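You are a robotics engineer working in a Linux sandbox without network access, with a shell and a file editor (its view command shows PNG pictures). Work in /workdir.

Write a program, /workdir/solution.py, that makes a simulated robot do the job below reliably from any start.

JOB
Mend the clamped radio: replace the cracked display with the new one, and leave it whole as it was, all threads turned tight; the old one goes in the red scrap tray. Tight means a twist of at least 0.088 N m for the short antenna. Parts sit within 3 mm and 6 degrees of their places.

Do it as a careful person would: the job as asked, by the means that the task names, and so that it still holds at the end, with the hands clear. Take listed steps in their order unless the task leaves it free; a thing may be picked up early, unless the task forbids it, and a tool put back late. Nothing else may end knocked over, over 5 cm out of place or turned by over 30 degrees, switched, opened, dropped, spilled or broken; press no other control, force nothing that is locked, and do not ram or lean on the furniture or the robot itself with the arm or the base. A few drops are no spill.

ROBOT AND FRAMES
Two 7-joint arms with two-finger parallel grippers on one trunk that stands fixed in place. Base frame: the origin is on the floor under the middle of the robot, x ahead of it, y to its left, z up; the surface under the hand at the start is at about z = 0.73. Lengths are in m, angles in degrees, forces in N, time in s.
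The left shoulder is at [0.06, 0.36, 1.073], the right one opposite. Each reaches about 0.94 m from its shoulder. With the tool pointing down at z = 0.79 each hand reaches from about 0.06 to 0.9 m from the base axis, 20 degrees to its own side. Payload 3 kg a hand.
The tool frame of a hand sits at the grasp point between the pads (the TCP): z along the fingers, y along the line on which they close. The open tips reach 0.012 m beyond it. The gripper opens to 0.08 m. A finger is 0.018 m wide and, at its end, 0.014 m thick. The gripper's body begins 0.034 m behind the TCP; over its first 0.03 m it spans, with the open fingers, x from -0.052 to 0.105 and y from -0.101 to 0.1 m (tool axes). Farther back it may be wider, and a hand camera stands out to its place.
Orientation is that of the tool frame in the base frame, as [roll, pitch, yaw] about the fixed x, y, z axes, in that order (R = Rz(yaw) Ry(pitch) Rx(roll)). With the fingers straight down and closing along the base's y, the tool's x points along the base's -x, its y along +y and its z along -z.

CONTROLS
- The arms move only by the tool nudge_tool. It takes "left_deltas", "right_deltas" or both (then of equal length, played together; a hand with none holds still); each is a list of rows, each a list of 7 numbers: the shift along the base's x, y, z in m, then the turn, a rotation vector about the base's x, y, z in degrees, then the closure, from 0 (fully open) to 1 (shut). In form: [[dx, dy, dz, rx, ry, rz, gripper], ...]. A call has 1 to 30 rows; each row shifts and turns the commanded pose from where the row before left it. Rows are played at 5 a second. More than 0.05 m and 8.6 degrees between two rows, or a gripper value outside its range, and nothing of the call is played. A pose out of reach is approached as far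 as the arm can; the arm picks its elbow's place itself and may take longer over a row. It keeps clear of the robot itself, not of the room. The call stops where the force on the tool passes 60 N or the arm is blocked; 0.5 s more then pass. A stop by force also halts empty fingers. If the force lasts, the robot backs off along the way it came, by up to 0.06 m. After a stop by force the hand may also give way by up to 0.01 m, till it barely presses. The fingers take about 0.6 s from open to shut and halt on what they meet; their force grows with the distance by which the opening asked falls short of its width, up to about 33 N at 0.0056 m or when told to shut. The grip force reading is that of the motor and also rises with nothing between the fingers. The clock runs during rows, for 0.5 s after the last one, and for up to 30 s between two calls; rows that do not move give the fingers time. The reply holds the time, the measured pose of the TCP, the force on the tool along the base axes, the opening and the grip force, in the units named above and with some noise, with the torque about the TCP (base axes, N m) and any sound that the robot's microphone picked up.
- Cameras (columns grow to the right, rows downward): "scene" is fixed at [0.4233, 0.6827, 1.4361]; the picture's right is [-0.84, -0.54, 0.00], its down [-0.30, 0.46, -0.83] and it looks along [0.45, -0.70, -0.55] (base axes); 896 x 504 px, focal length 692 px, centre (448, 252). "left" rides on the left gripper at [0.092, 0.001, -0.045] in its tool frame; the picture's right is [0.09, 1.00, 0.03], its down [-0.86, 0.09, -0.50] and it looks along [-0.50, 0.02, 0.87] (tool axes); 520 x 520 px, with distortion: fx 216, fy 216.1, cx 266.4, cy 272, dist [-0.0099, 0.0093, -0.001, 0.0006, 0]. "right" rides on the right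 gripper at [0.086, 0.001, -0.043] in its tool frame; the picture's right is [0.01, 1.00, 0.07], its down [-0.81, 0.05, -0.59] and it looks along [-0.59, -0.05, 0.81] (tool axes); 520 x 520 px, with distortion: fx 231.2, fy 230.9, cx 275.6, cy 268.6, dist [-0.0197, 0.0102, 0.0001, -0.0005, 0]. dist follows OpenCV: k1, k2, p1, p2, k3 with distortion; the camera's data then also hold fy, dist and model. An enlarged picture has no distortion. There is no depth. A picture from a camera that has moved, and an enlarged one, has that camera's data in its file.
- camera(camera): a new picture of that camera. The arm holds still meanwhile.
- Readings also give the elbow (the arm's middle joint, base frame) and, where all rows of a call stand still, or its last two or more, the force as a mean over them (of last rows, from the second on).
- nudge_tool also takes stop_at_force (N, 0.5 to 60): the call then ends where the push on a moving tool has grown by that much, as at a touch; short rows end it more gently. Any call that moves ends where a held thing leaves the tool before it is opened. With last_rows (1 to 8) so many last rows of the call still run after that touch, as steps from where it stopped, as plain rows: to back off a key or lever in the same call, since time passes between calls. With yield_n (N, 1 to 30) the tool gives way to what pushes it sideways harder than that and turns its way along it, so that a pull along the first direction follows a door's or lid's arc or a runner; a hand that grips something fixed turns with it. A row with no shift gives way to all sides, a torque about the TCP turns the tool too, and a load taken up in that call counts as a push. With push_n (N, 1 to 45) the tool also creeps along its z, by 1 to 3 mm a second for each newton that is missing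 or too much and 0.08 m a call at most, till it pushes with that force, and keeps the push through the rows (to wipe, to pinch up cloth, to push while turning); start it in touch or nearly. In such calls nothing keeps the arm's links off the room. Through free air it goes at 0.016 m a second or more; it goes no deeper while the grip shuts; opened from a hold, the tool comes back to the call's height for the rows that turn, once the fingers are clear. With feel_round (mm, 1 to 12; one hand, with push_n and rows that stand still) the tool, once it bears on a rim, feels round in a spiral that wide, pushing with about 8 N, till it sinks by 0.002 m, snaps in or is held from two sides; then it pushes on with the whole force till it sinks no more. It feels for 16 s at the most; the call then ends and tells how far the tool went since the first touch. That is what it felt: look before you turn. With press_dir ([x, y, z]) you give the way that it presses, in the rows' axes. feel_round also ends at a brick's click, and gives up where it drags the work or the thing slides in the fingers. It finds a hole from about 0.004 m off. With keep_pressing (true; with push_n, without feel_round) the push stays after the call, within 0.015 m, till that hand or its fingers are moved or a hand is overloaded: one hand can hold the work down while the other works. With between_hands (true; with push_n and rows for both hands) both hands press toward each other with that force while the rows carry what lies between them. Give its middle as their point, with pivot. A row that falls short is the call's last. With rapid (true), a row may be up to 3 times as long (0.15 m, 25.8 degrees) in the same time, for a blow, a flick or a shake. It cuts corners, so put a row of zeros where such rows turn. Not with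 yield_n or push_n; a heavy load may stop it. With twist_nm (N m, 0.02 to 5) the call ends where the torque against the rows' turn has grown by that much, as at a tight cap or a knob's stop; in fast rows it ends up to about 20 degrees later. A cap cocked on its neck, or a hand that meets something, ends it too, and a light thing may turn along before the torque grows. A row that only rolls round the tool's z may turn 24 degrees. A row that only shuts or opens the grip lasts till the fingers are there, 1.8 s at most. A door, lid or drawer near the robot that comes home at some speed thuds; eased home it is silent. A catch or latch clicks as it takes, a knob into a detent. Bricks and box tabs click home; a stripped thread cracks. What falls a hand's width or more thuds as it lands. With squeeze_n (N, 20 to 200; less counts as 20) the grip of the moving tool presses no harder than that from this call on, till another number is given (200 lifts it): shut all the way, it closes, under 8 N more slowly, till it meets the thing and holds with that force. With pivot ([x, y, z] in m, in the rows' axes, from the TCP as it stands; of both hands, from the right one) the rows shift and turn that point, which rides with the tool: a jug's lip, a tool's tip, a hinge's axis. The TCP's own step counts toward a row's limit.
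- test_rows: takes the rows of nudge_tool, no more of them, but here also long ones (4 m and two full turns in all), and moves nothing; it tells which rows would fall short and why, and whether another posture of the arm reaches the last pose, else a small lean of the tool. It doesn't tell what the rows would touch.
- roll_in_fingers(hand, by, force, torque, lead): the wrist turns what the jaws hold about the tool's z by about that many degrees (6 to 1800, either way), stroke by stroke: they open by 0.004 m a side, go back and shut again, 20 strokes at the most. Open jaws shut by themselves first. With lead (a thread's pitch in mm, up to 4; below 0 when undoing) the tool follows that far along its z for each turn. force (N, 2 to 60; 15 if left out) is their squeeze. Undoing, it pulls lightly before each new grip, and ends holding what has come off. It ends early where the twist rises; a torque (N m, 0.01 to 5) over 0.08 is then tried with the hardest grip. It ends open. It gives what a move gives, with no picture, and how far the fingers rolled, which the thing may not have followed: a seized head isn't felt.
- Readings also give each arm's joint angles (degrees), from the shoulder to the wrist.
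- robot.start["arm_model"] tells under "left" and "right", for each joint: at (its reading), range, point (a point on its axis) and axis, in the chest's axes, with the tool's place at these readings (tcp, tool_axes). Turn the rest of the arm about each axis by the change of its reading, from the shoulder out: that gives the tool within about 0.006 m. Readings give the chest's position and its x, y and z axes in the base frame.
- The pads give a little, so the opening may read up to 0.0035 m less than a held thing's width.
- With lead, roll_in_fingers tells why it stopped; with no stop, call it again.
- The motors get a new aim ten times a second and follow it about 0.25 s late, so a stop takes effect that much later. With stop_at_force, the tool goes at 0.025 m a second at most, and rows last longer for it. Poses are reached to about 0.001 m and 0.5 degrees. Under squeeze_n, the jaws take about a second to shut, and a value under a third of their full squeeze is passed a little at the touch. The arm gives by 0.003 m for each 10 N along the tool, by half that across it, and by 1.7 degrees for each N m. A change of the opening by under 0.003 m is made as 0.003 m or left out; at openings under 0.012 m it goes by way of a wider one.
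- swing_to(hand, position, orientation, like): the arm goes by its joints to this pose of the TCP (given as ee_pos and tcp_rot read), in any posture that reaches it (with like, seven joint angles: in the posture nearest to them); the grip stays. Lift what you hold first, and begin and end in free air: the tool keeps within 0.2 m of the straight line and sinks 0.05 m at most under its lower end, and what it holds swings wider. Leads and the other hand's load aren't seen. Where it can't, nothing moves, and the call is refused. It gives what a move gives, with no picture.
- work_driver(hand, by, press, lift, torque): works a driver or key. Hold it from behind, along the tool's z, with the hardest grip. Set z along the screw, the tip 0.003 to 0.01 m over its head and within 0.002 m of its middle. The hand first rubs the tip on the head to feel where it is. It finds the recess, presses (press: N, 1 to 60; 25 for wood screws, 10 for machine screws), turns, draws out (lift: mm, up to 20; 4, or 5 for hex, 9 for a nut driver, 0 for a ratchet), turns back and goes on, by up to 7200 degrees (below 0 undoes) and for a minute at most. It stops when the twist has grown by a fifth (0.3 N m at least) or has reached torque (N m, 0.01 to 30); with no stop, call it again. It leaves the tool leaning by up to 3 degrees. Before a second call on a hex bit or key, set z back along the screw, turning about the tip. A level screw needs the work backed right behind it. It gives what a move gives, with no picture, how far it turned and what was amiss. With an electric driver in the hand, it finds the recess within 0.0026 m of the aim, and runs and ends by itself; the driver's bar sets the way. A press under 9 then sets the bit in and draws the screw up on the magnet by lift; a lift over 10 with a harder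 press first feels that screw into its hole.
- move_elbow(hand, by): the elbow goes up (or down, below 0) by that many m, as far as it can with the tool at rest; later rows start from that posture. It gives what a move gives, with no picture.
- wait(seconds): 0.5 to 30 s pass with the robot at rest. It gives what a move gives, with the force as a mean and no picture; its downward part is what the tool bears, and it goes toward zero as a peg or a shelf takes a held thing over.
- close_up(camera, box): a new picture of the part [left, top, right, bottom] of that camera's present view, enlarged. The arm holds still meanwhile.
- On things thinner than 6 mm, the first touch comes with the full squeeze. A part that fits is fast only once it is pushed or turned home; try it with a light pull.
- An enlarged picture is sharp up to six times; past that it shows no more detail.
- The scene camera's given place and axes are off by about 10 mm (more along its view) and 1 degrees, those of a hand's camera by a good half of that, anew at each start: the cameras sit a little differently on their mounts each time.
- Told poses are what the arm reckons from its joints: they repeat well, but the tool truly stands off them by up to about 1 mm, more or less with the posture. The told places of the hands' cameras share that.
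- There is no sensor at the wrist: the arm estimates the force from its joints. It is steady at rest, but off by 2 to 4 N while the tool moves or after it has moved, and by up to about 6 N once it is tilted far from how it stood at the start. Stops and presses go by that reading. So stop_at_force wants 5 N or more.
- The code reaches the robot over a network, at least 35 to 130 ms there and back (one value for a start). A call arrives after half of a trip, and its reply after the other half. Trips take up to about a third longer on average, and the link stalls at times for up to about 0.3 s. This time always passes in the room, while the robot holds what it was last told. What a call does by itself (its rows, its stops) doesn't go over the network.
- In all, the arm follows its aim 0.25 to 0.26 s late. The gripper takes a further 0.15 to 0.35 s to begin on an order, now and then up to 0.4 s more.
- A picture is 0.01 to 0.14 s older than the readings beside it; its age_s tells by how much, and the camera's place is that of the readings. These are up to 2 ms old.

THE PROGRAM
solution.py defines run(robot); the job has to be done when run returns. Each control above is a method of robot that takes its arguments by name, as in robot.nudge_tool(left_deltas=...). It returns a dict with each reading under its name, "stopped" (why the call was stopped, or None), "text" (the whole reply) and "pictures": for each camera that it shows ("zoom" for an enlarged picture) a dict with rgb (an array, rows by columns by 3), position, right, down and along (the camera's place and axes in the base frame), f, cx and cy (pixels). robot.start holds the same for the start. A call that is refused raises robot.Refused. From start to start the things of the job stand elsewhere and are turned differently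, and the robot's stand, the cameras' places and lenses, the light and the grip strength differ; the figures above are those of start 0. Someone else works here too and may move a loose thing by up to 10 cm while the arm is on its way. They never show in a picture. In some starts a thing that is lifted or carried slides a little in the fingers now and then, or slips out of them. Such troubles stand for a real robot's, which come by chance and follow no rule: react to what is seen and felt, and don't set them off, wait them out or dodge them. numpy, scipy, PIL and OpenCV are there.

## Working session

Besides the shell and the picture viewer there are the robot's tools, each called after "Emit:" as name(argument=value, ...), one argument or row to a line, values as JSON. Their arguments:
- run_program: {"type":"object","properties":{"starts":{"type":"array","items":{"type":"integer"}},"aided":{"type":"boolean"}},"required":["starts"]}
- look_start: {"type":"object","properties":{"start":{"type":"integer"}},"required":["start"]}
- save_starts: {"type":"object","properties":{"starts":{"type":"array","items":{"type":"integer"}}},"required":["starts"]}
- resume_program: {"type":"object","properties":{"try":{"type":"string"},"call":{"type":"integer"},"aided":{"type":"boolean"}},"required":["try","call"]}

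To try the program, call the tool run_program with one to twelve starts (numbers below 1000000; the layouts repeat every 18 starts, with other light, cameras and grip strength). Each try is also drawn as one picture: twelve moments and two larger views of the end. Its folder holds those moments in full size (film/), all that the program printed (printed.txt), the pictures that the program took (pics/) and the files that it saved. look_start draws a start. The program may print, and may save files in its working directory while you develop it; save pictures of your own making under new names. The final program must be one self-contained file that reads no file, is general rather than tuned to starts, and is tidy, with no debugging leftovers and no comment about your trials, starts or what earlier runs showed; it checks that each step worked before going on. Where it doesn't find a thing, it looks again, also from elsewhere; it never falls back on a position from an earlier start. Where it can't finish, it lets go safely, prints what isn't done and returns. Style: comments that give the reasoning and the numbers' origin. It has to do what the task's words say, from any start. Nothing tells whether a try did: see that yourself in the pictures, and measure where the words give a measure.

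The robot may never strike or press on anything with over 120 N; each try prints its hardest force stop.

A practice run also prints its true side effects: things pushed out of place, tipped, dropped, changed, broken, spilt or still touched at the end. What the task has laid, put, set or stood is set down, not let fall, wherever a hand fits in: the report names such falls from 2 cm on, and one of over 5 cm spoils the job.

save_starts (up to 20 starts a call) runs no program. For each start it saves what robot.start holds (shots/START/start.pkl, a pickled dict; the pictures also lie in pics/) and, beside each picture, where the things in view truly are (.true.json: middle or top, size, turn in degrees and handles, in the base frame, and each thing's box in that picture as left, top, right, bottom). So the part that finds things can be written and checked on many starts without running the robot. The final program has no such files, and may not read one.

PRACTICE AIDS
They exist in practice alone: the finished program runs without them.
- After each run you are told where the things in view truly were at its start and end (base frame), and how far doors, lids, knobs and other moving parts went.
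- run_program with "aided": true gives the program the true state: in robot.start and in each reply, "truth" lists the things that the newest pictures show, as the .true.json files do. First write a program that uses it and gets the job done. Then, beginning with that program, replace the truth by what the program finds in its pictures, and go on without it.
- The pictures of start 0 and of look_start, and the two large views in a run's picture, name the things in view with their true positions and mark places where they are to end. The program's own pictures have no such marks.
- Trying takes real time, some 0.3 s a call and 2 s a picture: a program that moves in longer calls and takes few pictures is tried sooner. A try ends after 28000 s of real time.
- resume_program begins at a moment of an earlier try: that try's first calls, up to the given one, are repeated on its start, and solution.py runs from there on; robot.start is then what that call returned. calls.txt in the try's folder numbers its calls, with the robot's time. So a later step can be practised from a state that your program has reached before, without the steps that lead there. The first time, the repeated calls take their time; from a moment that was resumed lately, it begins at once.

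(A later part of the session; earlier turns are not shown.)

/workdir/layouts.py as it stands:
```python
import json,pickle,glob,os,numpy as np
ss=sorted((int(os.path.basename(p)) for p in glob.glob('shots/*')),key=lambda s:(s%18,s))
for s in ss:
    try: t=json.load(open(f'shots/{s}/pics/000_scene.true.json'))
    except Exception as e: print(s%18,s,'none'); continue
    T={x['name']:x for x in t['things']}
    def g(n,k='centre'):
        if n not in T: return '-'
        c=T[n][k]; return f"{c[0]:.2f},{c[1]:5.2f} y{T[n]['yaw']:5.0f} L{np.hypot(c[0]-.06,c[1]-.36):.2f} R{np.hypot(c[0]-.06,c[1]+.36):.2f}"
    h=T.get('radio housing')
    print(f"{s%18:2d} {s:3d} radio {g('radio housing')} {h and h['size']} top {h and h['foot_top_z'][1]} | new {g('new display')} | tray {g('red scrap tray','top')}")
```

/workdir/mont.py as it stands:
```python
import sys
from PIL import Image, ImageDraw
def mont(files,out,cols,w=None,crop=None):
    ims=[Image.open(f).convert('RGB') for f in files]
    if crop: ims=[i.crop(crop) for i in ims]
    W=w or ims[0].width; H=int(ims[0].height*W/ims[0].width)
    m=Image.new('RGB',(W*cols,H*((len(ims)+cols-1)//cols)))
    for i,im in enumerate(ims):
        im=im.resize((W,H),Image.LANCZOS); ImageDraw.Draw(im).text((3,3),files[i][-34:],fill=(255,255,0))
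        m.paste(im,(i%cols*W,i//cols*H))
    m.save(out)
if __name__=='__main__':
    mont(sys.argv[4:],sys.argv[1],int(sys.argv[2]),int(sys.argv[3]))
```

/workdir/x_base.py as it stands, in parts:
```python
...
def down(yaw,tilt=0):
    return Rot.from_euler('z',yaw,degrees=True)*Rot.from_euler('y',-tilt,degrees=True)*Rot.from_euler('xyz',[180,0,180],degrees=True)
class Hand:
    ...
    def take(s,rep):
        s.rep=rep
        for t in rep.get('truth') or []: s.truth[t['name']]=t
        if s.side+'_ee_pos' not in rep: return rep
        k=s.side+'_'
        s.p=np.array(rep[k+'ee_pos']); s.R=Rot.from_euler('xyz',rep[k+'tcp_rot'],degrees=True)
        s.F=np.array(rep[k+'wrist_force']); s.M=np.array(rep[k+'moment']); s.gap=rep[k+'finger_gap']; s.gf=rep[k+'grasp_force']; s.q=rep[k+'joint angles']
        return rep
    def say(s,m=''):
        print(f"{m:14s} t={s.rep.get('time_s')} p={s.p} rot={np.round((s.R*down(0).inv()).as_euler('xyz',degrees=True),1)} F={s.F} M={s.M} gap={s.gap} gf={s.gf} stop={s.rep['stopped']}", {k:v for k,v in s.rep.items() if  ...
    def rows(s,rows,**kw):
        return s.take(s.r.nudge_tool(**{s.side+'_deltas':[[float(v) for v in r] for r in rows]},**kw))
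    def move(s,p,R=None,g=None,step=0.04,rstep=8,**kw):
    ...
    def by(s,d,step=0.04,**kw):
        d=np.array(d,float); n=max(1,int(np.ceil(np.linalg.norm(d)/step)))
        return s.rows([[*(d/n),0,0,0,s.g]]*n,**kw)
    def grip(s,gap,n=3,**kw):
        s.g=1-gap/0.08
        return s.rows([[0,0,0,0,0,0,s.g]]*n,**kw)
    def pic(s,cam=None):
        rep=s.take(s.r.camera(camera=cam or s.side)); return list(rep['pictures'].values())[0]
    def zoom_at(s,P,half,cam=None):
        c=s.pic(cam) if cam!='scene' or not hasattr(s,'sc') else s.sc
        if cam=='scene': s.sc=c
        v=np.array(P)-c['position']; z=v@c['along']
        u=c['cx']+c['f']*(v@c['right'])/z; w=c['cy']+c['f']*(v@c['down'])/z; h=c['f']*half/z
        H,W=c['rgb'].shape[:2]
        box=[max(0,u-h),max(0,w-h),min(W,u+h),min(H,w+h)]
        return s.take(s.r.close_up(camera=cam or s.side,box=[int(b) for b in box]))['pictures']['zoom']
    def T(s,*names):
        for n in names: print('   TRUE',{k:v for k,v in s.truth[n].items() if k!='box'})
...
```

View /workdir/pics/a.png

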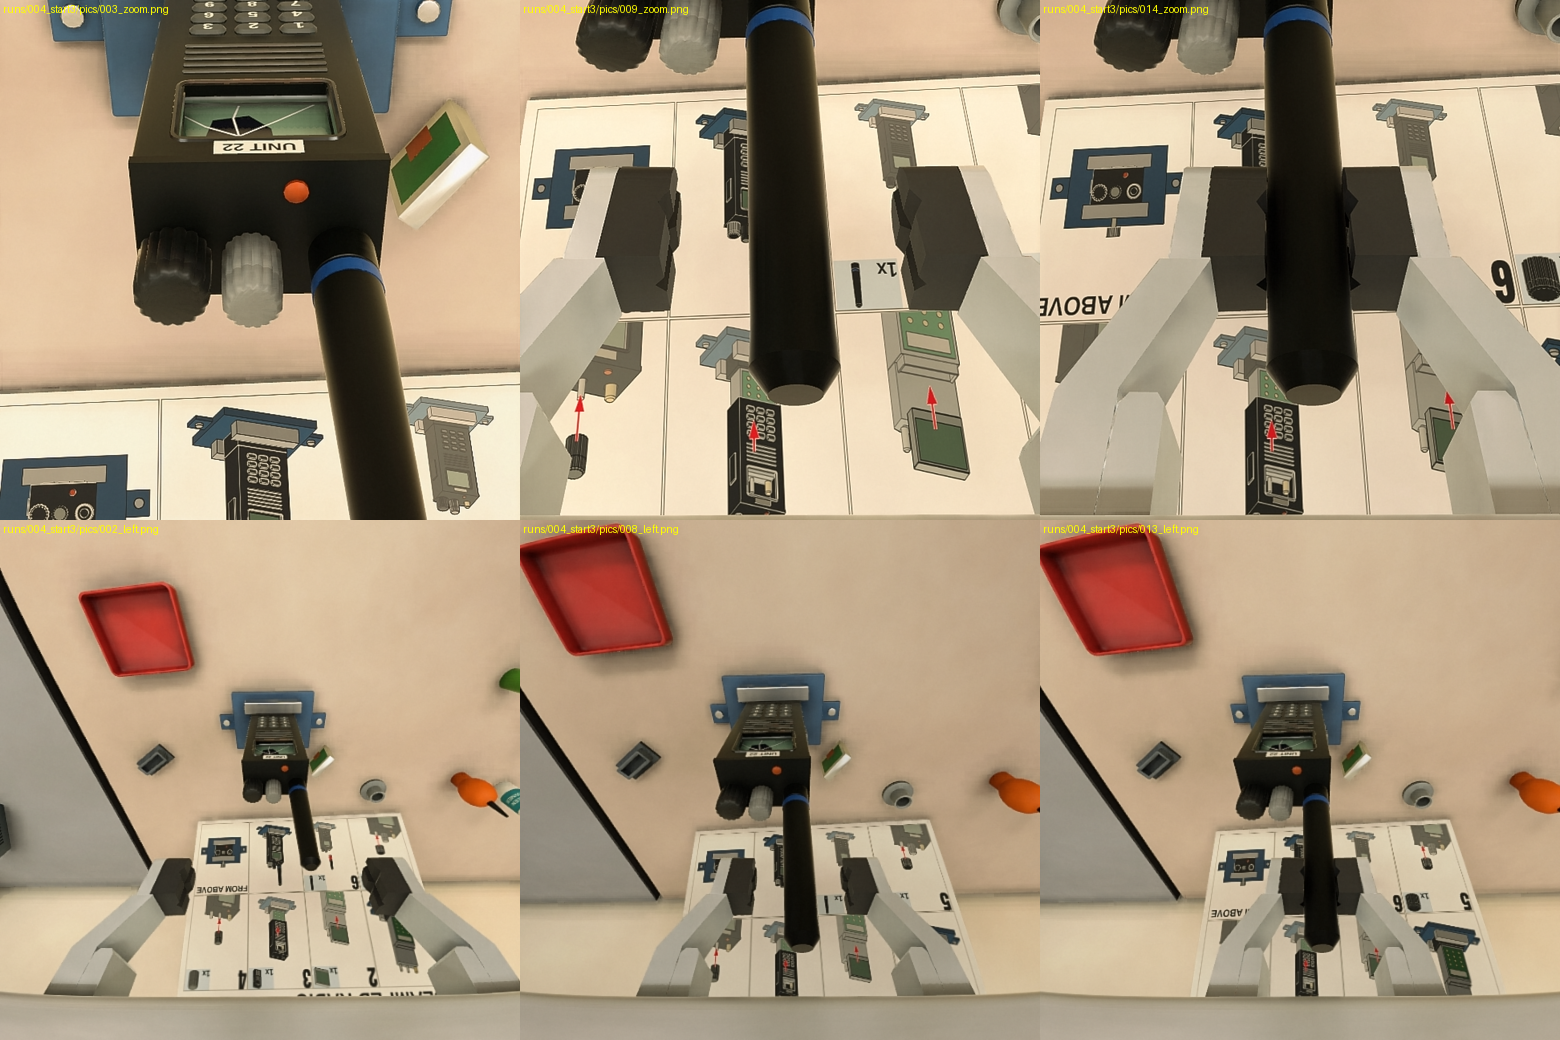

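View /workdir/runs/004_start3/film.png

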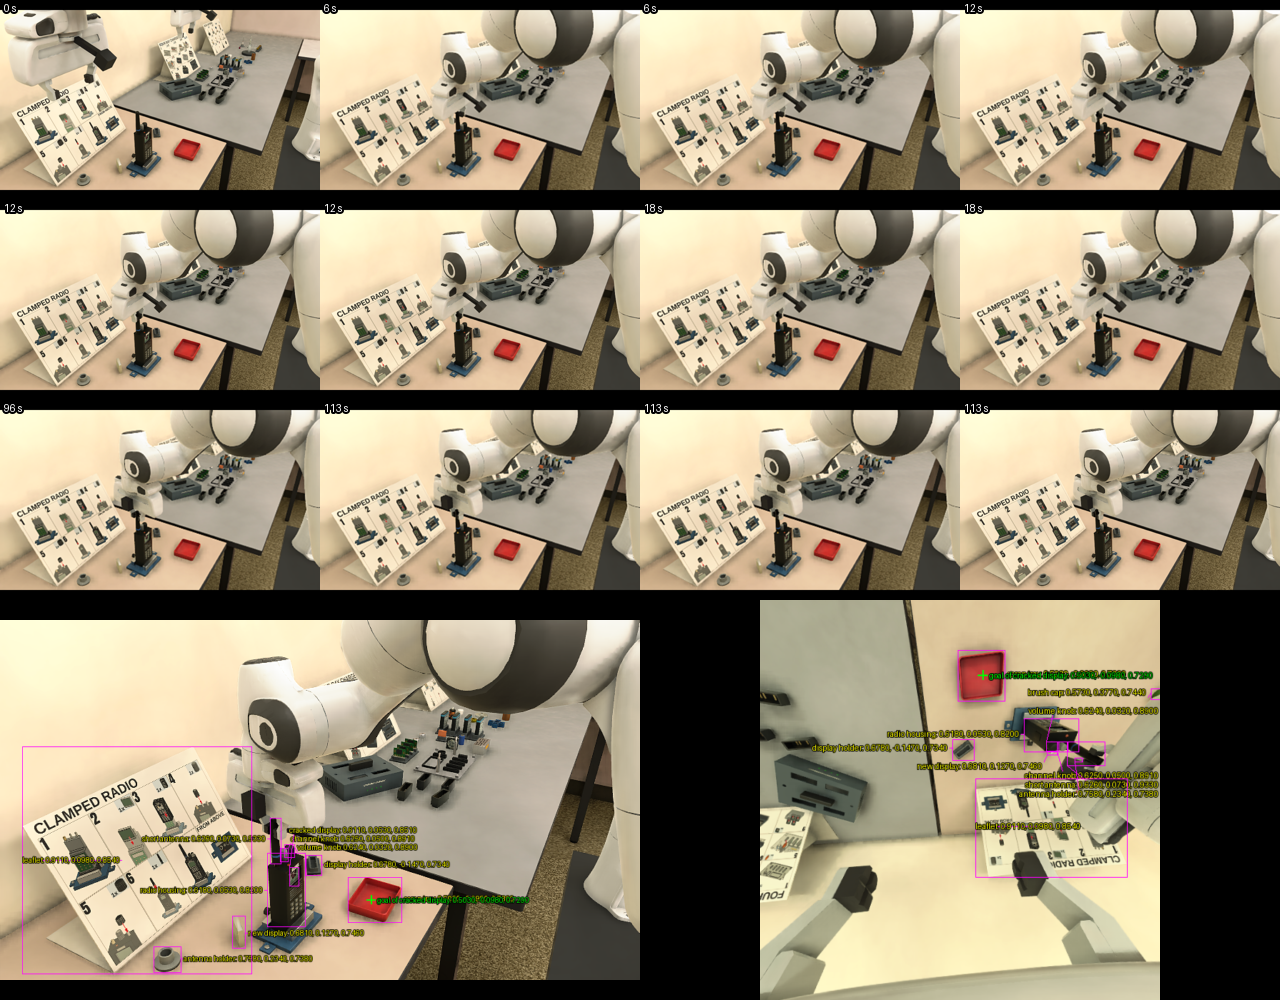

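```bash
cd /workdir
python3 - <<'EOF'
s=open('/workdir/x_base.py').read()
s=s.replace("""not k.startswith(('left_','right_','chest'))""","""not k.startswith(('left','right','chest'))""")
s+='''    def settle(s,n=2): return s.rows([[0,0,0,0,0,0,s.g]]*n)
    def fine(s,p,R,g=None,**kw):
        s.move(p,R,g,**kw); s.settle(); s.move(p,R); s.settle()
'''
open('/workdir/x_base.py','w').write(s)
EOF
cat x_base.py > solution.py; cat >> solution.py <<'EOF'
def run(robot):
    L=Hand(robot,'left'); L.g=1.0; L.pic('scene'); zt=0.726
    def put(xy,z,R,name,op):
        L.fine([*xy,L.p[2]],R); L.move([*xy,z+0.006],R); L.settle(); L.say('low')
        L.by([0,0,-0.012],step=0.001,stop_at_force=5); L.say('touch'); L.settle(); L.say('settled')
        L.grip(op); L.say('open'); L.zoom_at(L.p,0.05); L.T(name)
        L.move([*xy,0.95],R); L.settle()
    L.by([0,0,0.03]); L.settle(); L.zoom_at(L.p-[0,0,0.07],0.04); L.T('short antenna')
    h=L.p[2]-L.truth['short antenna']['foot_top_z'][0]
    put((0.62,0.25),zt+h,down(0),'short antenna',0.04)
    for name,xy in (('volume knob',(0.50,0.16)),('channel knob',(0.50,0.21))):
        k=L.truth[name]; R=down(k['yaw']); P=np.array([*k['centre'][:2],k['foot_top_z'][0]+0.015])
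        L.fine(P+[0,0,0.04],R,g=0.55); L.fine(P,R,step=0.01); L.say('at '+name); L.zoom_at(L.p,0.04)
        L.grip(0,squeeze_n=200); L.say('grip')
        for i in range(8):
            L.by([0,0,0.002],step=0.001); L.say('pull')
        L.by([0,0,0.015]); L.settle(); L.zoom_at(L.p-[0,0,0.02],0.04); L.T(name); L.say('up')
        L.by([0,0,0.02]); L.settle()
        put(xy,zt+0.015,R,name,0.04)
    name='radio housing'
    k=L.truth[name]; R=down(k['yaw']+90); P=np.array([*k['centre'][:2],k['foot_top_z'][1]-0.012])
    L.fine(P+[0,0,0.06],R,g=0); L.zoom_at(P,0.05); L.fine(P,R,step=0.01); L.say('at '+name); L.zoom_at(L.p,0.06)
    L.grip(0,squeeze_n=200); L.say('grip')
    for i in range(10):
        L.by([0,0,0.002],step=0.001); L.say('pull')
    for i in range(6):
        L.by([0,0,0.022],step=0.005); L.say('pull')
    L.settle(); L.zoom_at(L.p-[0,0,0.1],0.07); L.T(name); L.zoom_at(L.p-[0,0,0.1],0.1,'scene')
    put((0.5,0.05),zt+0.121-0.012,R,name,0.08)
    name='cracked display'
    k=L.truth[name]; P=np.array([*k['centre'][:2],k['foot_top_z'][1]])
    L.fine(P+[0,0,0.05],R); L.zoom_at(P,0.05); L.zoom_at(P,0.07,'scene')
    L.fine(P+[0,0,0.05],down(k['yaw'])); L.zoom_at(P,0.04)
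    L.fine(P+[0.07,0,0.05],R); L.zoom_at(P,0.04)
    L.T(*L.truth)
EOF
```

```text
(no output)
```

Emit:
resume_program(
  try="004_start3",
  call=27,
  aided=true,
)

```text
start 3: the program ran to its end; ended at 272 s after 160 calls; force stops 0; side effects: none; picture: runs/005_start3/film.png
truly, at the start (base frame, m): new display middle [0.681, 0.127, 0.746], turned 142.0 degrees; radio housing middle [0.618, 0.053, 0.82], turned -92.0 degrees; channel knob middle [0.625, 0.05, 0.891], turned -92.0 degrees; volume knob middle [0.624, 0.032, 0.89], turned -92.0 degrees; short antenna middle [0.626, 0.073, 0.924], turned -92.0 degrees; cracked display middle [0.611, 0.053, 0.851], turned -92.0 degrees; red scrap tray top [0.503, -0.098, 0.729], turned 93.0 degrees; brush cap middle [0.573, 0.377, 0.744], turned 66.0 degrees; swab tube middle [0.629, 0.46, 0.758], turned -44.0 degrees; dusting brush middle [0.573, 0.497, 0.763], turned -110.0 degrees
truly, at the end (base frame, m): new display middle [0.681, 0.127, 0.746], turned 142.0 degrees; radio housing middle [0.502, 0.051, 0.786], turned -92.0 degrees; channel knob middle [0.5, 0.211, 0.736], turned -91.0 degrees; volume knob middle [0.5, 0.16, 0.734], turned -93.0 degrees; short antenna middle [0.621, 0.147, 0.769], turned 19.0 degrees; cracked display middle [0.611, 0.053, 0.851], turned -92.0 degrees; red scrap tray top [0.503, -0.098, 0.729], turned 93.0 degrees; leaflet middle [0.911, 0.098, 0.854], turned -89.0 degrees; antenna holder middle [0.758, 0.234, 0.738], turned -65.0 degrees; display holder middle [0.678, -0.147, 0.734], turned 34.0 degrees; scrap tray middle [0.503, -0.098, 0.736], turned 93.0 degrees; air blower middle [0.738, 0.38, 0.774], turned -45.0 degrees;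 brush cap middle [0.573, 0.377, 0.744], turned 66.0 degrees
'name': 'radio housing', 'centre': [0.502, 0.051, 0.786], 'size': [0.06, 0.039, 0.121], 'yaw': -92.0, 'tilt': 0, 'foot_top_z': [0.726, 0.846]}
   TRUE {'name': 'channel knob', 'centre': [0.5, 0.211, 0.736], 'size': [0.014, 0.014, 0.02], 'yaw': -91.0, 'tilt': 0, 'foot_top_z': [0.726, 0.746]}
   TRUE {'name': 'volume knob', 'centre': [0.5, 0.16, 0.734], 'size': [0.018, 0.018, 0.017], 'yaw': -93.0, 'tilt': 0, 'foot_top_z': [0.726, 0.743]}
   TRUE {'name': 'short antenna', 'centre': [0.621, 0.147, 0.769], 'size': [0.016, 0.016, 0.087], 'yaw': 19.0, 'tilt': 0, 'foot_top_z': [0.726, 0.812]}
   TRUE {'name': 'cracked display', 'centre': [0.611, 0.053, 0.851], 'size': [0.042, 0.011, 0.04], 'yaw': -92.0, 'tilt': 0, 'foot_top_z': [0.83, 0.871]}
   TRUE {'name': 'red scrap tray', 'top': [0.503, -0.098, 0.729], 'size': [0.094, 0.076], 'yaw': 93.0}
   TRUE {'name': 'antenna holder', 'centre': [0.758, 0.234, 0.738], 'size': [0.046, 0.046, 0.024], 'yaw': -65.0, 'tilt': 0, 'foot_top_z': [0.726, 0.75]}
   TRUE {'name': 'scrap tray', 'centre': [0.503, -0.098, 0.736], 'size': [0.102, 0.083, 0.021], 'yaw': 93.0, 'tilt': 0, 'foot_top_z': [0.726, 0.747]}
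   TRUE {'name': 'leaflet', 'centre': [0.911, 0.098, 0.854], 'size': [0.407, 0.183, 0.257], 'yaw': -89.0, 'tilt': 0, 'foot_top_z': [0.726, 0.982]}
   TRUE {'name': 'display holder', 'centre': [0.678, -0.147, 0.734], 'size': [0.031, 0.059, 0.016], 'yaw': 34.0, 'tilt': 0, 'foot_top_z': [0.726, 0.742]}
   TRUE {'name': 'brush cap', 'centre': [0.573, 0.377, 0.744], 'size': [0.026, 0.026, 0.037], 'yaw': 66.0, 'tilt': 0, 'foot_top_z': [0.726, 0.763]}
   TRUE {'name': 'air blower', 'centre': [0.738, 0.38, 0.774], 'size': [0.041, 0.041, 0.098], 'yaw': -45.0, 'tilt': 0, 'foot_top_z': [0.726, 0.823]}
   TRUE {'name': 'tube cap', 'centre': [0.536, 0.424, 0.735], 'size': [0.03, 0.03, 0.019], 'yaw': 65.0, 'tilt': 0, 'foot_top_z': [0.726, 0.744]}
   TRUE {'name': 'swab tube', 'centre': [0.629, 0.46, 0.758], 'size': [0.027, 0.027, 0.065], 'yaw': -44.0, 'tilt': 0, 'foot_top_z': [0.726, 0.791]}
   TRUE {'name': 'cleaner bottle', 'centre': [0.765, 0.468, 0.767], 'size': [0.033, 0.033, 0.083], 'yaw': -144.0, 'tilt': 0, 'foot_top_z': [0.726, 0.808]}
   TRUE {'name': 'dusting brush', 'centre': [0.573, 0.497, 0.763], 'size': [0.027, 0.027, 0.075], 'yaw': -110.0, 'tilt': 0, 'foot_top_z': [0.726, 0.801]}
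   TRUE {'name': 'bottle cap', 'centre': [0.517, 0.477, 0.737], 'size': [0.026, 0.026, 0.024], 'yaw': 71.0, 'tilt': 0, 'foot_top_z': [0.726, 0.749]}
```

```bash
cd /workdir; head -n -17 runs/005_start3/printed.txt | sed 's/stop=None//; s/{}//; s/  */ /g' | cut -c1-200; python3 mont.py pics/a.png 4 420 $(ls runs/005_start3/pics/*zoom.png | tail -15)
```

```text
 TRUE {'name': 'short antenna', 'centre': [0.626, 0.073, 0.963], 'size': [0.016, 0.016, 0.087], 'yaw': -11.0, 'tilt': 1, 'foot_top_z': [0.92, 1.007]}
low t=123.1 p=[0.6201 0.2498 0.7991] rot=[-0. -0.1 -0.4] F=[-1.5 0.6 1.7] M=[-0.01 -0.03 0.02] gap=0.0 gf=14.7 
touch t=126.1 p=[0.6202 0.2498 0.7867] rot=[-0. -0.1 -0.4] F=[1. 1.4 0.7] M=[0.06 0.01 0.06] gap=0.0 gf=15.6 
settled t=127.1 p=[0.6202 0.2498 0.7868] rot=[-0. -0.1 -0.4] F=[0.9 1.4 0.7] M=[0.03 0.04 0.06] gap=0.0 gf=15.3 
open t=128.7 p=[0.6202 0.2498 0.7868] rot=[-0. -0.1 -0.4] F=[0.9 1.6 0.7] M=[0.04 0.01 0.06] gap=0.04 gf=0.1 
 TRUE {'name': 'short antenna', 'centre': [0.621, 0.147, 0.769], 'size': [0.016, 0.016, 0.087], 'yaw': 19.0, 'tilt': 0, 'foot_top_z': [0.726, 0.812]}
at volume knob t=141.2 p=[0.6238 0.0318 0.8963] rot=[ -0.1 0.1 -92.2] F=[0.3 0.1 0.1] M=[ 0.17 -0.06 0.02] gap=0.036 gf=0.1 
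grip t=143.0 p=[0.6248 0.0318 0.8967] rot=[ -0. 0.1 -92. ] F=[ 4.1 -0.8 1.9] M=[0.12 0.14 0.1 ] gap=0.0174 gf=51.0 
pull t=144.0 p=[0.6248 0.0318 0.8967] rot=[ -0.1 0.2 -92. ] F=[ 4.1 -0.2 -0.1] M=[0.15 0.14 0.09] gap=0.0174 gf=50.7 
pull t=145.0 p=[0.6248 0.0318 0.8968] rot=[ -0.1 0.2 -92. ] F=[ 5.5 -0.9 -3.9] M=[0.1 0.09 0.09] gap=0.0174 gf=51.0 
pull t=145.9 p=[0.6249 0.0318 0.8968] rot=[ -0.1 0.2 -92. ] F=[ 6.7 -1.8 -7.8] M=[0.1 0.05 0.13] gap=0.0174 gf=50.7 
pull t=146.9 p=[0.6249 0.0318 0.8968] rot=[ -0.1 0.2 -91.9] F=[ 8.3 -3. -11.5] M=[0.13 0.04 0.2 ] gap=0.0174 gf=51.0 
pull t=147.9 p=[0.6244 0.0312 0.9065] rot=[ 0. 0.2 -92.3] F=[1.1 1.3 1.5] M=[-0.04 0.05 -0.05] gap=0.0174 gf=50.9 {'heard': 'pop'}
pull t=148.9 p=[0.6241 0.0312 0.9073] rot=[ -0.1 0.1 -92.2] F=[ 0.7 1.3 -0.4] M=[ 0.02 0.09 -0.01] gap=0.0172 gf=50.6 
pull t=149.9 p=[0.6243 0.0313 0.9101] rot=[ -0.1 0.1 -92.2] F=[ 0.5 -0.2 -0.9] M=[ 0.27 0. -0.09] gap=0.0172 gf=51.1 
pull t=150.8 p=[0.6243 0.0315 0.9121] rot=[ -0.1 0.1 -92.2] F=[ 1.7 -0.1 0.5] M=[0.27 0.24 0. ] gap=0.0172 gf=51.3 
 TRUE {'name': 'volume knob', 'centre': [0.624, 0.032, 0.92], 'size': [0.018, 0.018, 0.017], 'yaw': -93.0, 'tilt': 0, 'foot_top_z': [0.911, 0.929]}
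up t=None p=[0.6242 0.0314 0.9268] rot=[ -0.1 0.1 -92.2] F=[-1.4 1.3 -0.7] M=[ 0.05 -0.07 -0.11] gap=0.0172 gf=51.2 {'3.04 times; it has an f, cx and cy of its own': ''}
low t=163.2 p=[0.5001 0.1603 0.7471] rot=[ -0.2 0. -92.1] F=[ 0.3 0.8 -0.7] M=[ 0.12 -0.06 0.01] gap=0.0172 gf=50.8 
touch t=165.6 p=[0.5003 0.16 0.7407] rot=[ -0.2 0. -92.1] F=[-0.7 1.7 0.7] M=[-0.09 -0.2 0.01] gap=0.0172 gf=51.1 stop=stopped in row 9 (left hand): the force on the tool changed by as much as was ask
settled t=166.6 p=[0.5003 0.1601 0.7407] rot=[ -0.2 0. -92.1] F=[-0.6 1.9 0.5] M=[-0.1 -0.18 0. ] gap=0.0172 gf=51.3 
open t=168.2 p=[0.5003 0.1601 0.7406] rot=[ -0.2 0. -92.1] F=[-0.6 1.8 0.4] M=[-0.09 -0.16 0.01] gap=0.0402 gf=0.1 
 TRUE {'name': 'volume knob', 'centre': [0.5, 0.16, 0.734], 'size': [0.018, 0.018, 0.017], 'yaw': -93.0, 'tilt': 0, 'foot_top_z': [0.726, 0.743]}
at channel knob t=179.5 p=[0.6252 0.0502 0.8958] rot=[ 0.1 -0.1 -92.1] F=[1.2 0.2 1.3] M=[0.04 0. 0.06] gap=0.0363 gf=0.1 
grip t=181.3 p=[0.6253 0.0502 0.896 ] rot=[ -0. -0.1 -92. ] F=[1.6 0.3 1.4] M=[0.08 0.01 0.09] gap=0.0134 gf=51.2 
pull t=182.3 p=[0.6253 0.0502 0.896 ] rot=[ -0. -0.1 -92. ] F=[ 1.6 -0.3 -3.6] M=[ 0.08 -0.04 0.11] gap=0.0134 gf=51.0 
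pull t=183.2 p=[0.6253 0.0502 0.896 ] rot=[ -0. -0.1 -92. ] F=[ 1.8 -0.6 -9.6] M=[ 0.07 -0.01 0.11] gap=0.0134 gf=50.9 
pull t=184.2 p=[0.626 0.0501 0.904 ] rot=[ 0.2 -0.1 -92.1] F=[-2.3 1.4 0.3] M=[ 0.04 0.1 -0.1 ] gap=0.0134 gf=50.9 {'heard': 'pop'}
pull t=185.4 p=[0.6262 0.0497 0.9056] rot=[ 0.2 -0.2 -92.1] F=[-0.5 0.1 0.2] M=[ 0.12 -0.08 -0.08] gap=0.0134 gf=50.8 
pull t=186.4 p=[0.6252 0.0503 0.9057] rot=[ 0.1 -0.1 -92.1] F=[ 0. -0.4 -0.4] M=[ 0.28 -0.09 -0.13] gap=0.0134 gf=50.6 
pull t=187.3 p=[0.625 0.0503 0.9079] rot=[ 0.1 -0.1 -92.1] F=[ 1.1 -0.2 -0.2] M=[ 0.36 0.04 -0.17] gap=0.0134 gf=51.1 
pull t=188.3 p=[0.625 0.0502 0.9103] rot=[ 0.1 -0.1 -92.1] F=[ 0.5 0. -1.1] M=[ 0.27 -0.09 -0.16] gap=0.0134 gf=51.1 
pull t=189.3 p=[0.6253 0.0502 0.9126] rot=[ 0.1 -0.1 -92.1] F=[ 0.1 -0.7 -1.6] M=[ 0.3 -0.02 -0.16] gap=0.0134 gf=51.0 
 TRUE {'name': 'channel knob', 'centre': [0.625, 0.051, 0.923], 'size': [0.014, 0.014, 0.02], 'yaw': -92.0, 'tilt': 0, 'foot_top_z': [0.912, 0.933]}
up t=None p=[0.625 0.0504 0.927 ] rot=[ 0.1 -0.1 -92.1] F=[ 1.4 -0.1 1.2] M=[ 0.24 0.04 -0.11] gap=0.0134 gf=51.0 {'3.02 times; it has an f, cx and cy of its own': ''}
low t=200.5 p=[0.5004 0.2107 0.7473] rot=[ 0.1 0. -91.8] F=[0.2 1.2 1.5] M=[ 0.13 0.05 -0.03] gap=0.0134 gf=50.5 
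touch t=203.2 p=[0.5003 0.2107 0.74 ] rot=[ 0.1 0. -91.8] F=[-0.5 -0.3 1.2] M=[ 0.23 -0.06 0.05] gap=0.0134 gf=51.0 stop=stopped in row 11 (left hand): the force on the tool changed by as much as was 
settled t=204.1 p=[0.5003 0.2107 0.74 ] rot=[ 0.1 0. -91.8] F=[-0.4 -0.4 1.2] M=[ 0.26 -0.04 0.06] gap=0.0134 gf=50.6 
open t=205.7 p=[0.5004 0.2107 0.74 ] rot=[ 0.1 0. -91.8] F=[-0.4 -0.5 1.3] M=[ 0.25 -0.06 0.03] gap=0.0405 gf=0.0 
 TRUE {'name': 'channel knob', 'centre': [0.5, 0.211, 0.736], 'size': [0.014, 0.014, 0.02], 'yaw': -91.0, 'tilt': 0, 'foot_top_z': [0.726, 0.746]}
at radio housing t=219.3 p=[0.6177 0.0532 0.8693] rot=[-0.1 0.1 -1.9] F=[1.6 0.9 1.2] M=[0.15 0.16 0.08] gap=0.0799 gf=0.2 
grip t=221.1 p=[0.6177 0.0532 0.8692] rot=[-0.1 0.1 -1.9] F=[1.6 0.9 1.2] M=[0.14 0.16 0.06] gap=0.0598 gf=50.8 
pull t=222.1 p=[0.6175 0.0531 0.8712] rot=[-0.1 0.1 -1.8] F=[1.1 0.5 0.5] M=[0.16 0.05 0.06] gap=0.0598 gf=50.9 
pull t=223.1 p=[0.6174 0.0531 0.8735] rot=[-0.1 0.1 -1.8] F=[ 0.7 -0.8 -0.2] M=[ 0.29 0.06 -0.06] gap=0.0598 gf=51.2 
pull t=224.1 p=[0.6173 0.0531 0.8753] rot=[-0.1 0.1 -1.9] F=[ 0.8 0.7 -0.7] M=[0.02 0.05 0.04] gap=0.0598 gf=50.9 
pull t=225.1 p=[0.6174 0.0533 0.8774] rot=[-0.1 0.1 -1.8] F=[ 1.4 -0.1 -1.8] M=[0.11 0.11 0.07] gap=0.0598 gf=50.9 
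pull t=226.0 p=[0.6175 0.0534 0.8789] rot=[-0.1 0.1 -1.8] F=[-1.1 -1.1 -1.8] M=[ 0.26 -0.15 0.08] gap=0.0598 gf=51.1 
pull t=227.0 p=[0.6175 0.0535 0.8813] rot=[-0.1 0.1 -1.8] F=[-0.6 -1.4 0.3] M=[ 0.28 -0.04 -0.05] gap=0.0598 gf=50.6 
pull t=228.0 p=[0.6174 0.0535 0.8834] rot=[-0.1 0.1 -1.9] F=[-0.1 -0.3 -1.1] M=[0.08 0.05 0.07] gap=0.0598 gf=51.2 
pull t=229.0 p=[0.6174 0.0533 0.8853] rot=[-0.1 0.1 -1.9] F=[-0.3 0.2 -0.4] M=[ 0.13 -0.08 0.01] gap=0.0598 gf=51.4 
pull t=230.0 p=[0.6174 0.0535 0.8871] rot=[-0.1 0.1 -1.8] F=[-0.4 0.9 0.1] M=[ 0.05 -0.14 -0.1 ] gap=0.0598 gf=51.3 
pull t=230.9 p=[0.6175 0.0537 0.8892] rot=[-0.1 0.1 -1.9] F=[-0.7 0.7 -0.9] M=[ 0.1 -0.21 -0.06] gap=0.0598 gf=51.8 
pull t=232.5 p=[0.6173 0.0532 0.9116] rot=[-0.1 0.2 -1.8] F=[1.1 0.8 0.2] M=[ 0.1 0.15 -0.07] gap=0.0598 gf=50.5 
pull t=234.1 p=[0.6173 0.0533 0.9336] rot=[-0.1 0.1 -1.9] F=[ 0. 0.6 -0.5] M=[0.09 0. 0.02] gap=0.0598 gf=50.8 
pull t=235.7 p=[0.6171 0.0533 0.9553] rot=[-0.1 0.1 -1.8] F=[0.3 0.5 0.1] M=[ 0.1 0.04 -0.04] gap=0.0598 gf=51.5 
pull t=237.3 p=[0.6174 0.0538 0.9774] rot=[-0.1 0.1 -1.9] F=[ 0.5 -0.5 -0.5] M=[ 0.18 0. -0.02] gap=0.0601 gf=50.8 
pull t=238.8 p=[0.6175 0.0529 0.9994] rot=[-0.1 0.1 -1.9] F=[0.3 0.1 0. ] M=[ 0.08 0.07 -0.12] gap=0.0601 gf=51.1 
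pull t=240.4 p=[0.6174 0.0529 1.0205] rot=[-0.1 0.2 -1.9] F=[ 0.9 -0.4 -1.3] M=[0.23 0.06 0.02] gap=0.0601 gf=51.0 
 TRUE {'name': 'radio housing', 'centre': [0.618, 0.053, 0.972], 'size': [0.06, 0.039, 0.121], 'yaw': -92.0, 'tilt': 0, 'foot_top_z': [0.911, 1.032]}
low t=248.2 p=[0.4999 0.0499 0.8407] rot=[ 0.3 -0.1 -1.8] F=[0.5 0.5 0.9] M=[0.03 0.16 0.02] gap=0.0601 gf=51.1 
touch t=250.9 p=[0.5008 0.0499 0.835 ] rot=[ 0.2 0. -1.9] F=[0.5 0.5 0.5] M=[ 0.02 -0.01 -0.09] gap=0.0601 gf=51.2 stop=stopped in row 10 (left hand): the force on the tool changed by as much as was a
settled t=251.8 p=[0.5008 0.05 0.835 ] rot=[ 0.2 0. -1.8] F=[0.4 0.2 0.4] M=[ 0. -0.04 -0.1 ] gap=0.0601 gf=51.1 
open t=253.4 p=[0.5008 0.0499 0.835 ] rot=[ 0.2 0. -1.8] F=[0.3 0.5 0.1] M=[ 0.02 -0.05 -0.08] gap=0.0799 gf=0.0 
 TRUE {'name': 'radio housing', 'centre': [0.502, 0.051, 0.786], 'size': [0.06, 0.039, 0.121], 'yaw': -92.0, 'tilt': 0, 'foot_top_z': [0.726, 0.846]}
 TRUE {'name': 'new display', 'centre': [0.681, 0.127, 0.746], 'size': [0.042, 0.011, 0.04], 'yaw': 142.0, 'tilt': 0, 'foot_top_z': [0.726, 0.766]}
```

View /workdir/pics/a.png

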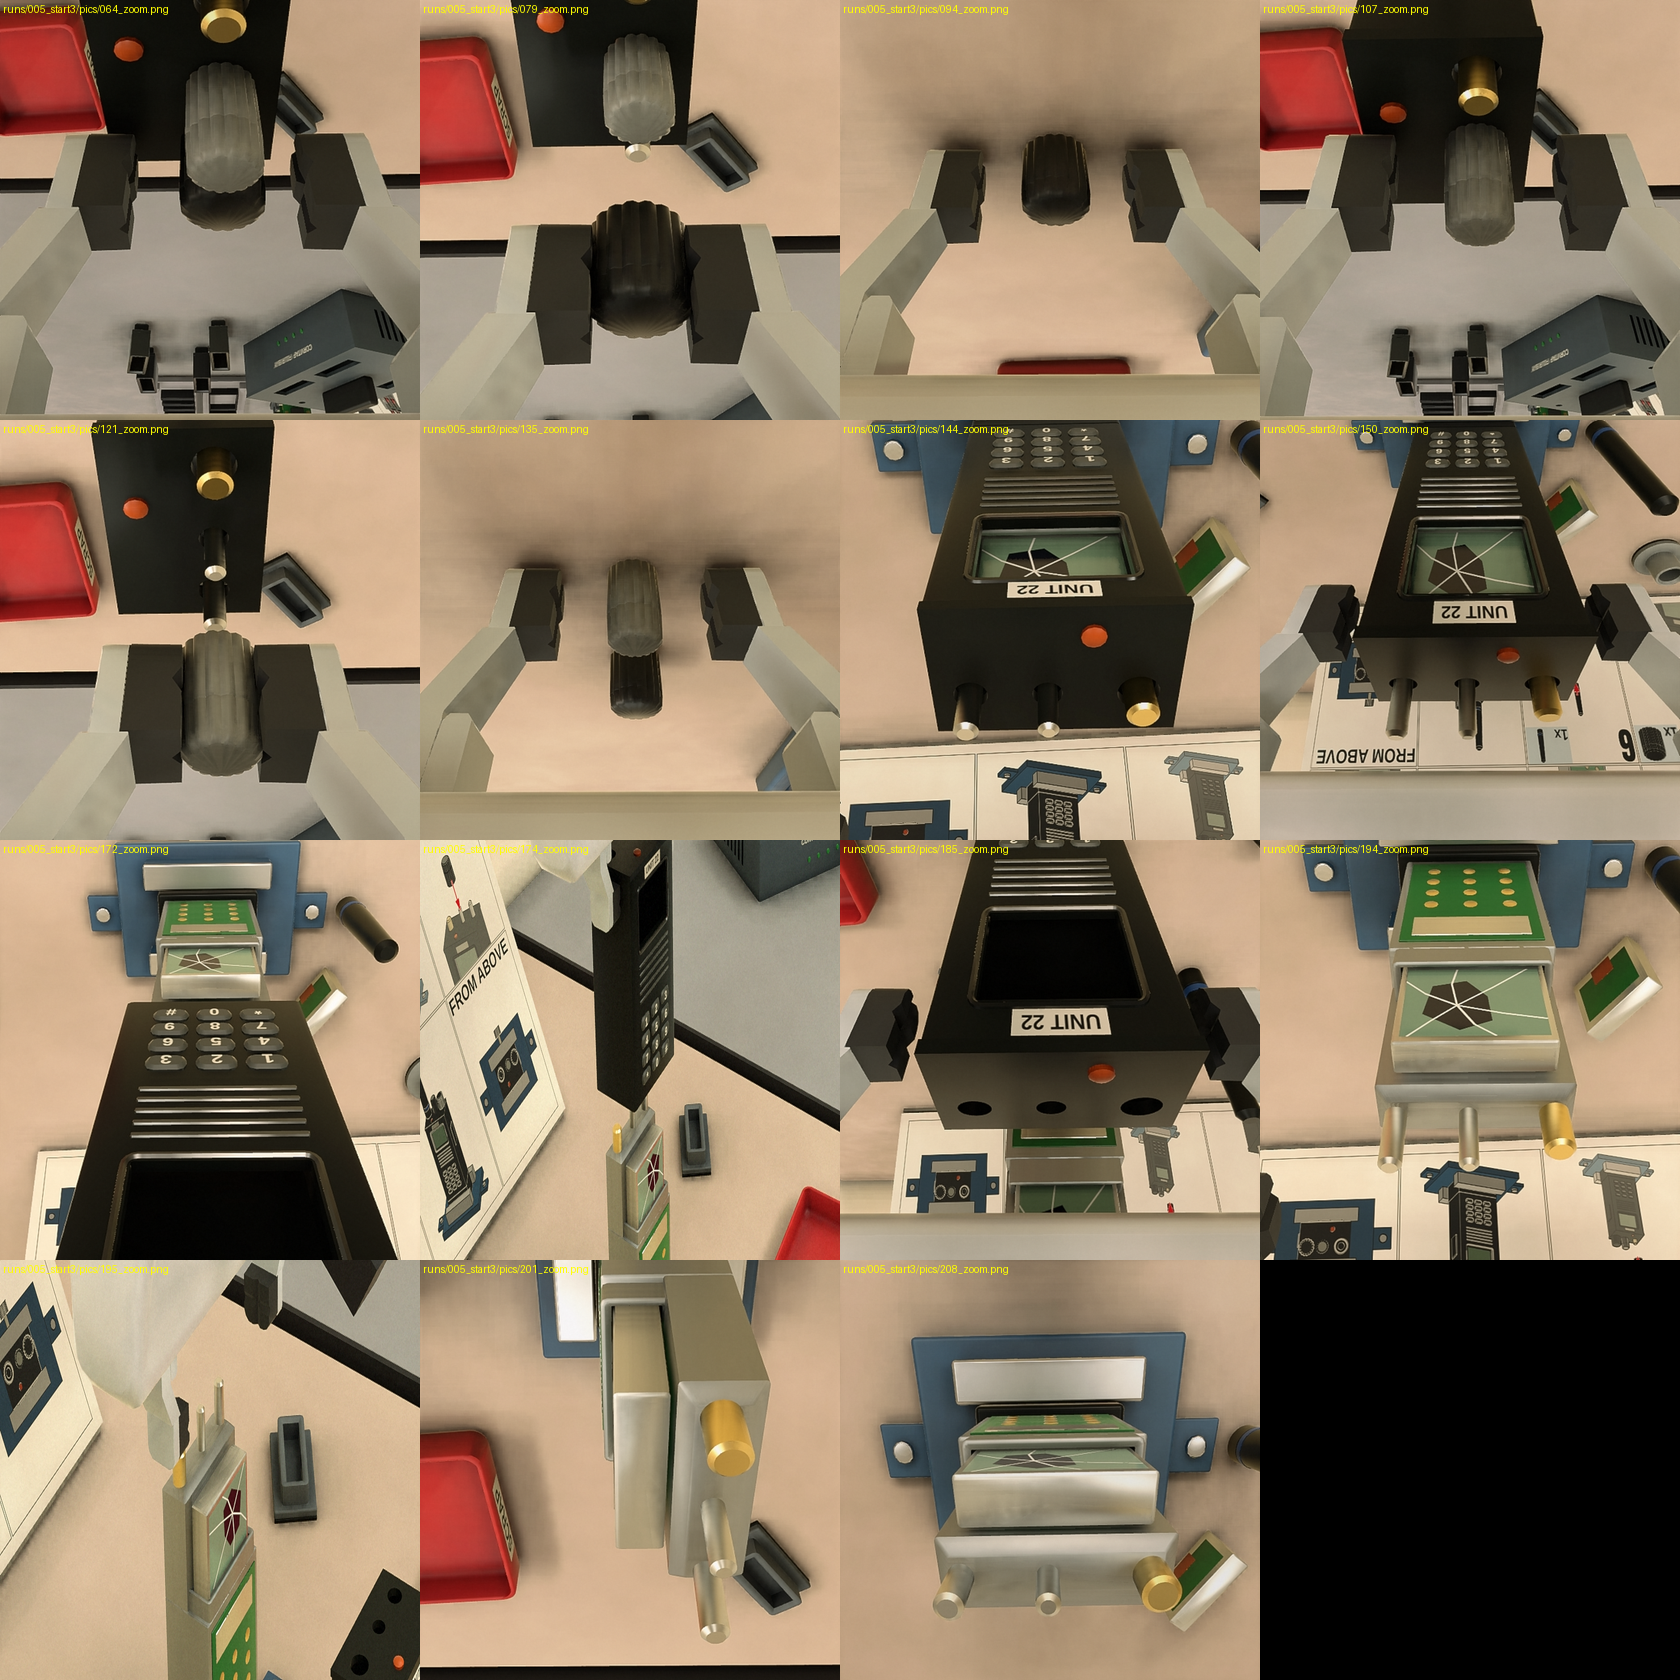

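```bash
cd /workdir; sed -n 27,42p runs/005_start3/calls.txt; python3 - <<'EOF'
s=open('/workdir/x_base.py').read()
s=s.replace("""        s.rep=rep
""","""        s.rep=rep
        if rep.get('stopped') or rep.get('heard'): print('      !!',rep.get('time_s'),rep.get('stopped'),rep.get('heard'))
""")
open('/workdir/x_base.py','w').write(s)
EOF
cat x_base.py > solution.py; cat >> solution.py <<'EOF'
def run(robot):
    L=Hand(robot,'left'); L.g=1.0; L.pic('scene'); zt=0.726
    L.by([0,0,0.03]); L.settle(); L.zoom_at(L.p-[0,0,0.07],0.04); L.T('short antenna')
    L.move([0.62,0.25,L.p[2]],down(0)); L.say('moved')
    L.pic('scene'); L.T('short antenna'); L.pic(); L.T('short antenna')
    L.settle(); L.say(); L.pic(); L.T('short antenna')
EOF
```

```text
27 113.2 s close_up
28 113.3 s camera
29 114.2 s nudge_tool
30 115.1 s nudge_tool
31 115.2 s camera
32 115.3 s close_up
33 117.0 s nudge_tool
34 118.0 s nudge_tool
35 119.6 s nudge_tool
36 120.5 s nudge_tool
37 122.1 s nudge_tool
38 123.1 s nudge_tool
39 126.1 s nudge_tool
40 127.1 s nudge_tool
41 128.7 s nudge_tool
42 128.7 s camera
```

Emit:
resume_program(
  try="004_start3",
  call=27,
  aided=true,
)

```text
start 3: the program ran to its end; ended at 119 s after 10 calls; force stops 0; side effects: mend antenna is still touched; picture: runs/006_start3/film.png
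truly, at the start (base frame, m): new display middle [0.681, 0.127, 0.746], turned 142.0 degrees; radio housing middle [0.618, 0.053, 0.82], turned -92.0 degrees; channel knob middle [0.625, 0.05, 0.891], turned -92.0 degrees; volume knob middle [0.624, 0.032, 0.89], turned -92.0 degrees; short antenna middle [0.626, 0.073, 0.924], turned -92.0 degrees; cracked display middle [0.611, 0.053, 0.851], turned -92.0 degrees; red scrap tray top [0.503, -0.098, 0.729], turned 93.0 degrees; brush cap middle [0.573, 0.377, 0.744], turned 66.0 degrees; swab tube middle [0.629, 0.46, 0.758], turned -44.0 degrees; dusting brush middle [0.573, 0.497, 0.763], turned -110.0 degrees
truly, at the end (base frame, m): new display middle [0.681, 0.127, 0.746], turned 142.0 degrees; radio housing middle [0.618, 0.053, 0.82], turned -92.0 degrees; channel knob middle [0.625, 0.05, 0.891], turned -92.0 degrees; volume knob middle [0.624, 0.032, 0.89], turned -92.0 degrees; short antenna middle [0.62, 0.249, 0.963], turned -89.0 degrees; cracked display middle [0.611, 0.053, 0.851], turned -92.0 degrees; red scrap tray top [0.503, -0.098, 0.729], turned 93.0 degrees; brush cap middle [0.573, 0.377, 0.744], turned 66.0 degrees; air blower middle [0.738, 0.38, 0.774], turned -45.0 degrees; antenna holder middle [0.758, 0.234, 0.738], turned -65.0 degrees; swab tube middle [0.629, 0.46, 0.758], turned -44.0 degrees; tube cap middle [0.536, 0.424, 0.735], turned 65.0 degrees; dusting brush middle [0.573, 0.497, 0.763], turned -110.0 degrees; cleaner bottle middle [0.765, 0.468, 0.767], turned -144.0 degrees; bottle cap middle [0.517, 0.477, 0.737], turned 71.0 degrees; leaflet middle [0.911, 0.098, 0.854], turned -89.0 degrees
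   TRUE {'name': 'short antenna', 'centre': [0.626, 0.073, 0.963], 'size': [0.016, 0.016, 0.087], 'yaw': -11.0, 'tilt': 1, 'foot_top_z': [0.92, 1.007]}
moved          t=117.9 p=[0.6206 0.2495 0.9869] rot=[-0.   0.1  0.4] F=[-0.3 -1.   0.7] M=[ 0.11 -0.13  0.06] gap=0.0136 gf=20.2 stop=None {}
   TRUE {'name': 'short antenna', 'centre': [0.62, 0.25, 0.963], 'size': [0.016, 0.016, 0.087], 'yaw': -89.0, 'tilt': 1, 'foot_top_z': [0.92, 1.007]}
   TRUE {'name': 'short antenna', 'centre': [0.62, 0.25, 0.963], 'size': [0.016, 0.016, 0.087], 'yaw': -89.0, 'tilt': 1, 'foot_top_z': [0.92, 1.007]}
               t=119.0 p=[0.6206 0.2495 0.9869] rot=[0.1 0.1 0.5] F=[ 0.6 -0.8 -1. ] M=[ 0.09 -0.01  0.07] gap=0.0136 gf=20.5 stop=None {}
   TRUE {'name': 'short antenna', 'centre': [0.62, 0.249, 0.963], 'size': [0.016, 0.016, 0.087], 'yaw': -89.0, 'tilt': 1, 'foot_top_z': [0.919, 1.006]}
```

```bash
cd /workdir
cat x_base.py > solution.py; cat >> solution.py <<'EOF'
def run(robot):
    L=Hand(robot,'left'); L.g=0; L.pic('scene'); L.pic(); zt=0.726
    name='cracked display'
    k=L.truth[name]; R=down(k['yaw']+90); P=np.array([*k['centre'][:2],k['foot_top_z'][1]-0.004])+[-0.004,0,0]
    L.fine(P+[0,0,0.05],R,g=0.2); L.fine(P,R,step=0.005,stop_at_force=8); L.say('at'); L.zoom_at(P,0.04); L.zoom_at(P,0.06,'scene')
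    L.grip(0,squeeze_n=20); L.say('grip'); L.zoom_at(P,0.04); P=L.p.copy()
    for i in range(4):
        L.by([0,0,0.003],step=0.001); L.say('pull')
    L.fine(P+[0,0,0.02],R); L.zoom_at(P,0.04); L.T(name); L.zoom_at(P,0.06,'scene')
    for off in ([0,0],[-.001,0],[-.002,0],[0,.001],[0,.002],[0,.003],[0,-.002],[0,0]):
        L.fine(P+[*off,0.016],R); L.by([0,0,-0.02],step=0.001,stop_at_force=6); L.say(str(off)); print('     dz',round(L.p[2]-P[2],4))
        L.by([0,0,0.016],step=0.003)
    L.zoom_at(P,0.04); L.T(name)
    L.by([0,0,-0.03],step=0.001,stop_at_force=20); L.say('home'); L.grip(0.06); L.pic(); L.T(name)
    L.by([0,0,0.08]); L.settle()
    name='radio housing'; L.pic('scene')
    k=L.truth[name]; R=down(k['yaw']+90); P=np.array([*k['centre'][:2],k['foot_top_z'][1]-0.012])
    L.fine([*P[:2],L.p[2]],R,g=0); L.fine(P,R,step=0.01); L.grip(0,squeeze_n=200); L.say('grip')
    L.fine([*P[:2],1.03],R)
    P=np.array([0.6177,0.0532,0.8692])
    for off in ([0,0],[-.0015,0],[-.003,0],[0.0015,0],[0.003,0],[0,.0015],[0,.003],[0,0]):
        L.fine(P+[*off,0.145],R); 
        for i in range(2):
            if L.by([0,0,-0.075],step=0.005,stop_at_force=7)['stopped']: break
        L.say(str(off)); print('     dz',round(L.p[2]-P[2],4))
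        L.move([*L.p[:2],P[2]+0.145],R,step=0.02)
    L.pic(); L.T(name)
    L.by([0,0,-0.135],step=0.005,stop_at_force=10);L.by([0,0,-0.025],step=0.001,stop_at_force=20); L.say('home'); L.grip(0.08); L.pic(); L.T(name)
    L.by([0,0,0.08]); L.settle()
    for name,P in (('channel knob',[0.6253,0.0502,0.896]),('volume knob',[0.6248,0.0318,0.896])):
        L.pic('scene'); P=np.array(P)
        k=L.truth[name]; R=down(-92); Q=np.array([*k['centre'][:2],zt+0.015])
        L.fine([*Q[:2],L.p[2]],R,g=0.5); L.fine(Q,R,step=0.02); L.grip(0); L.say('grip'); L.fine([*Q[:2],0.94],R)
        for off in ([0,0],[-.001,0],[-.002,0],[0.003,0],[0,.001],[0,.002],[0,0]):
            L.fine(P+[*off,0.025],R); L.by([0,0,-0.028],step=0.001,stop_at_force=5); L.say(str(off)); print('     dz',round(L.p[2]-P[2],4))
            L.move([*L.p[:2],P[2]+0.025],R,step=0.005)
        L.fine(P+[0,0,0.02],R)
        L.by([0,0,-0.028],step=0.001,stop_at_force=5)
        for i in range(7):
            L.by([0,0,-0.002],step=0.001); L.say('push')
        L.move(L.p+[0,0,0.012]); L.grip(0.036); L.say('open'); L.pic(); L.T(name); L.by([0,0,0.05]); L.settle()
EOF
```

```text
(no output)
```

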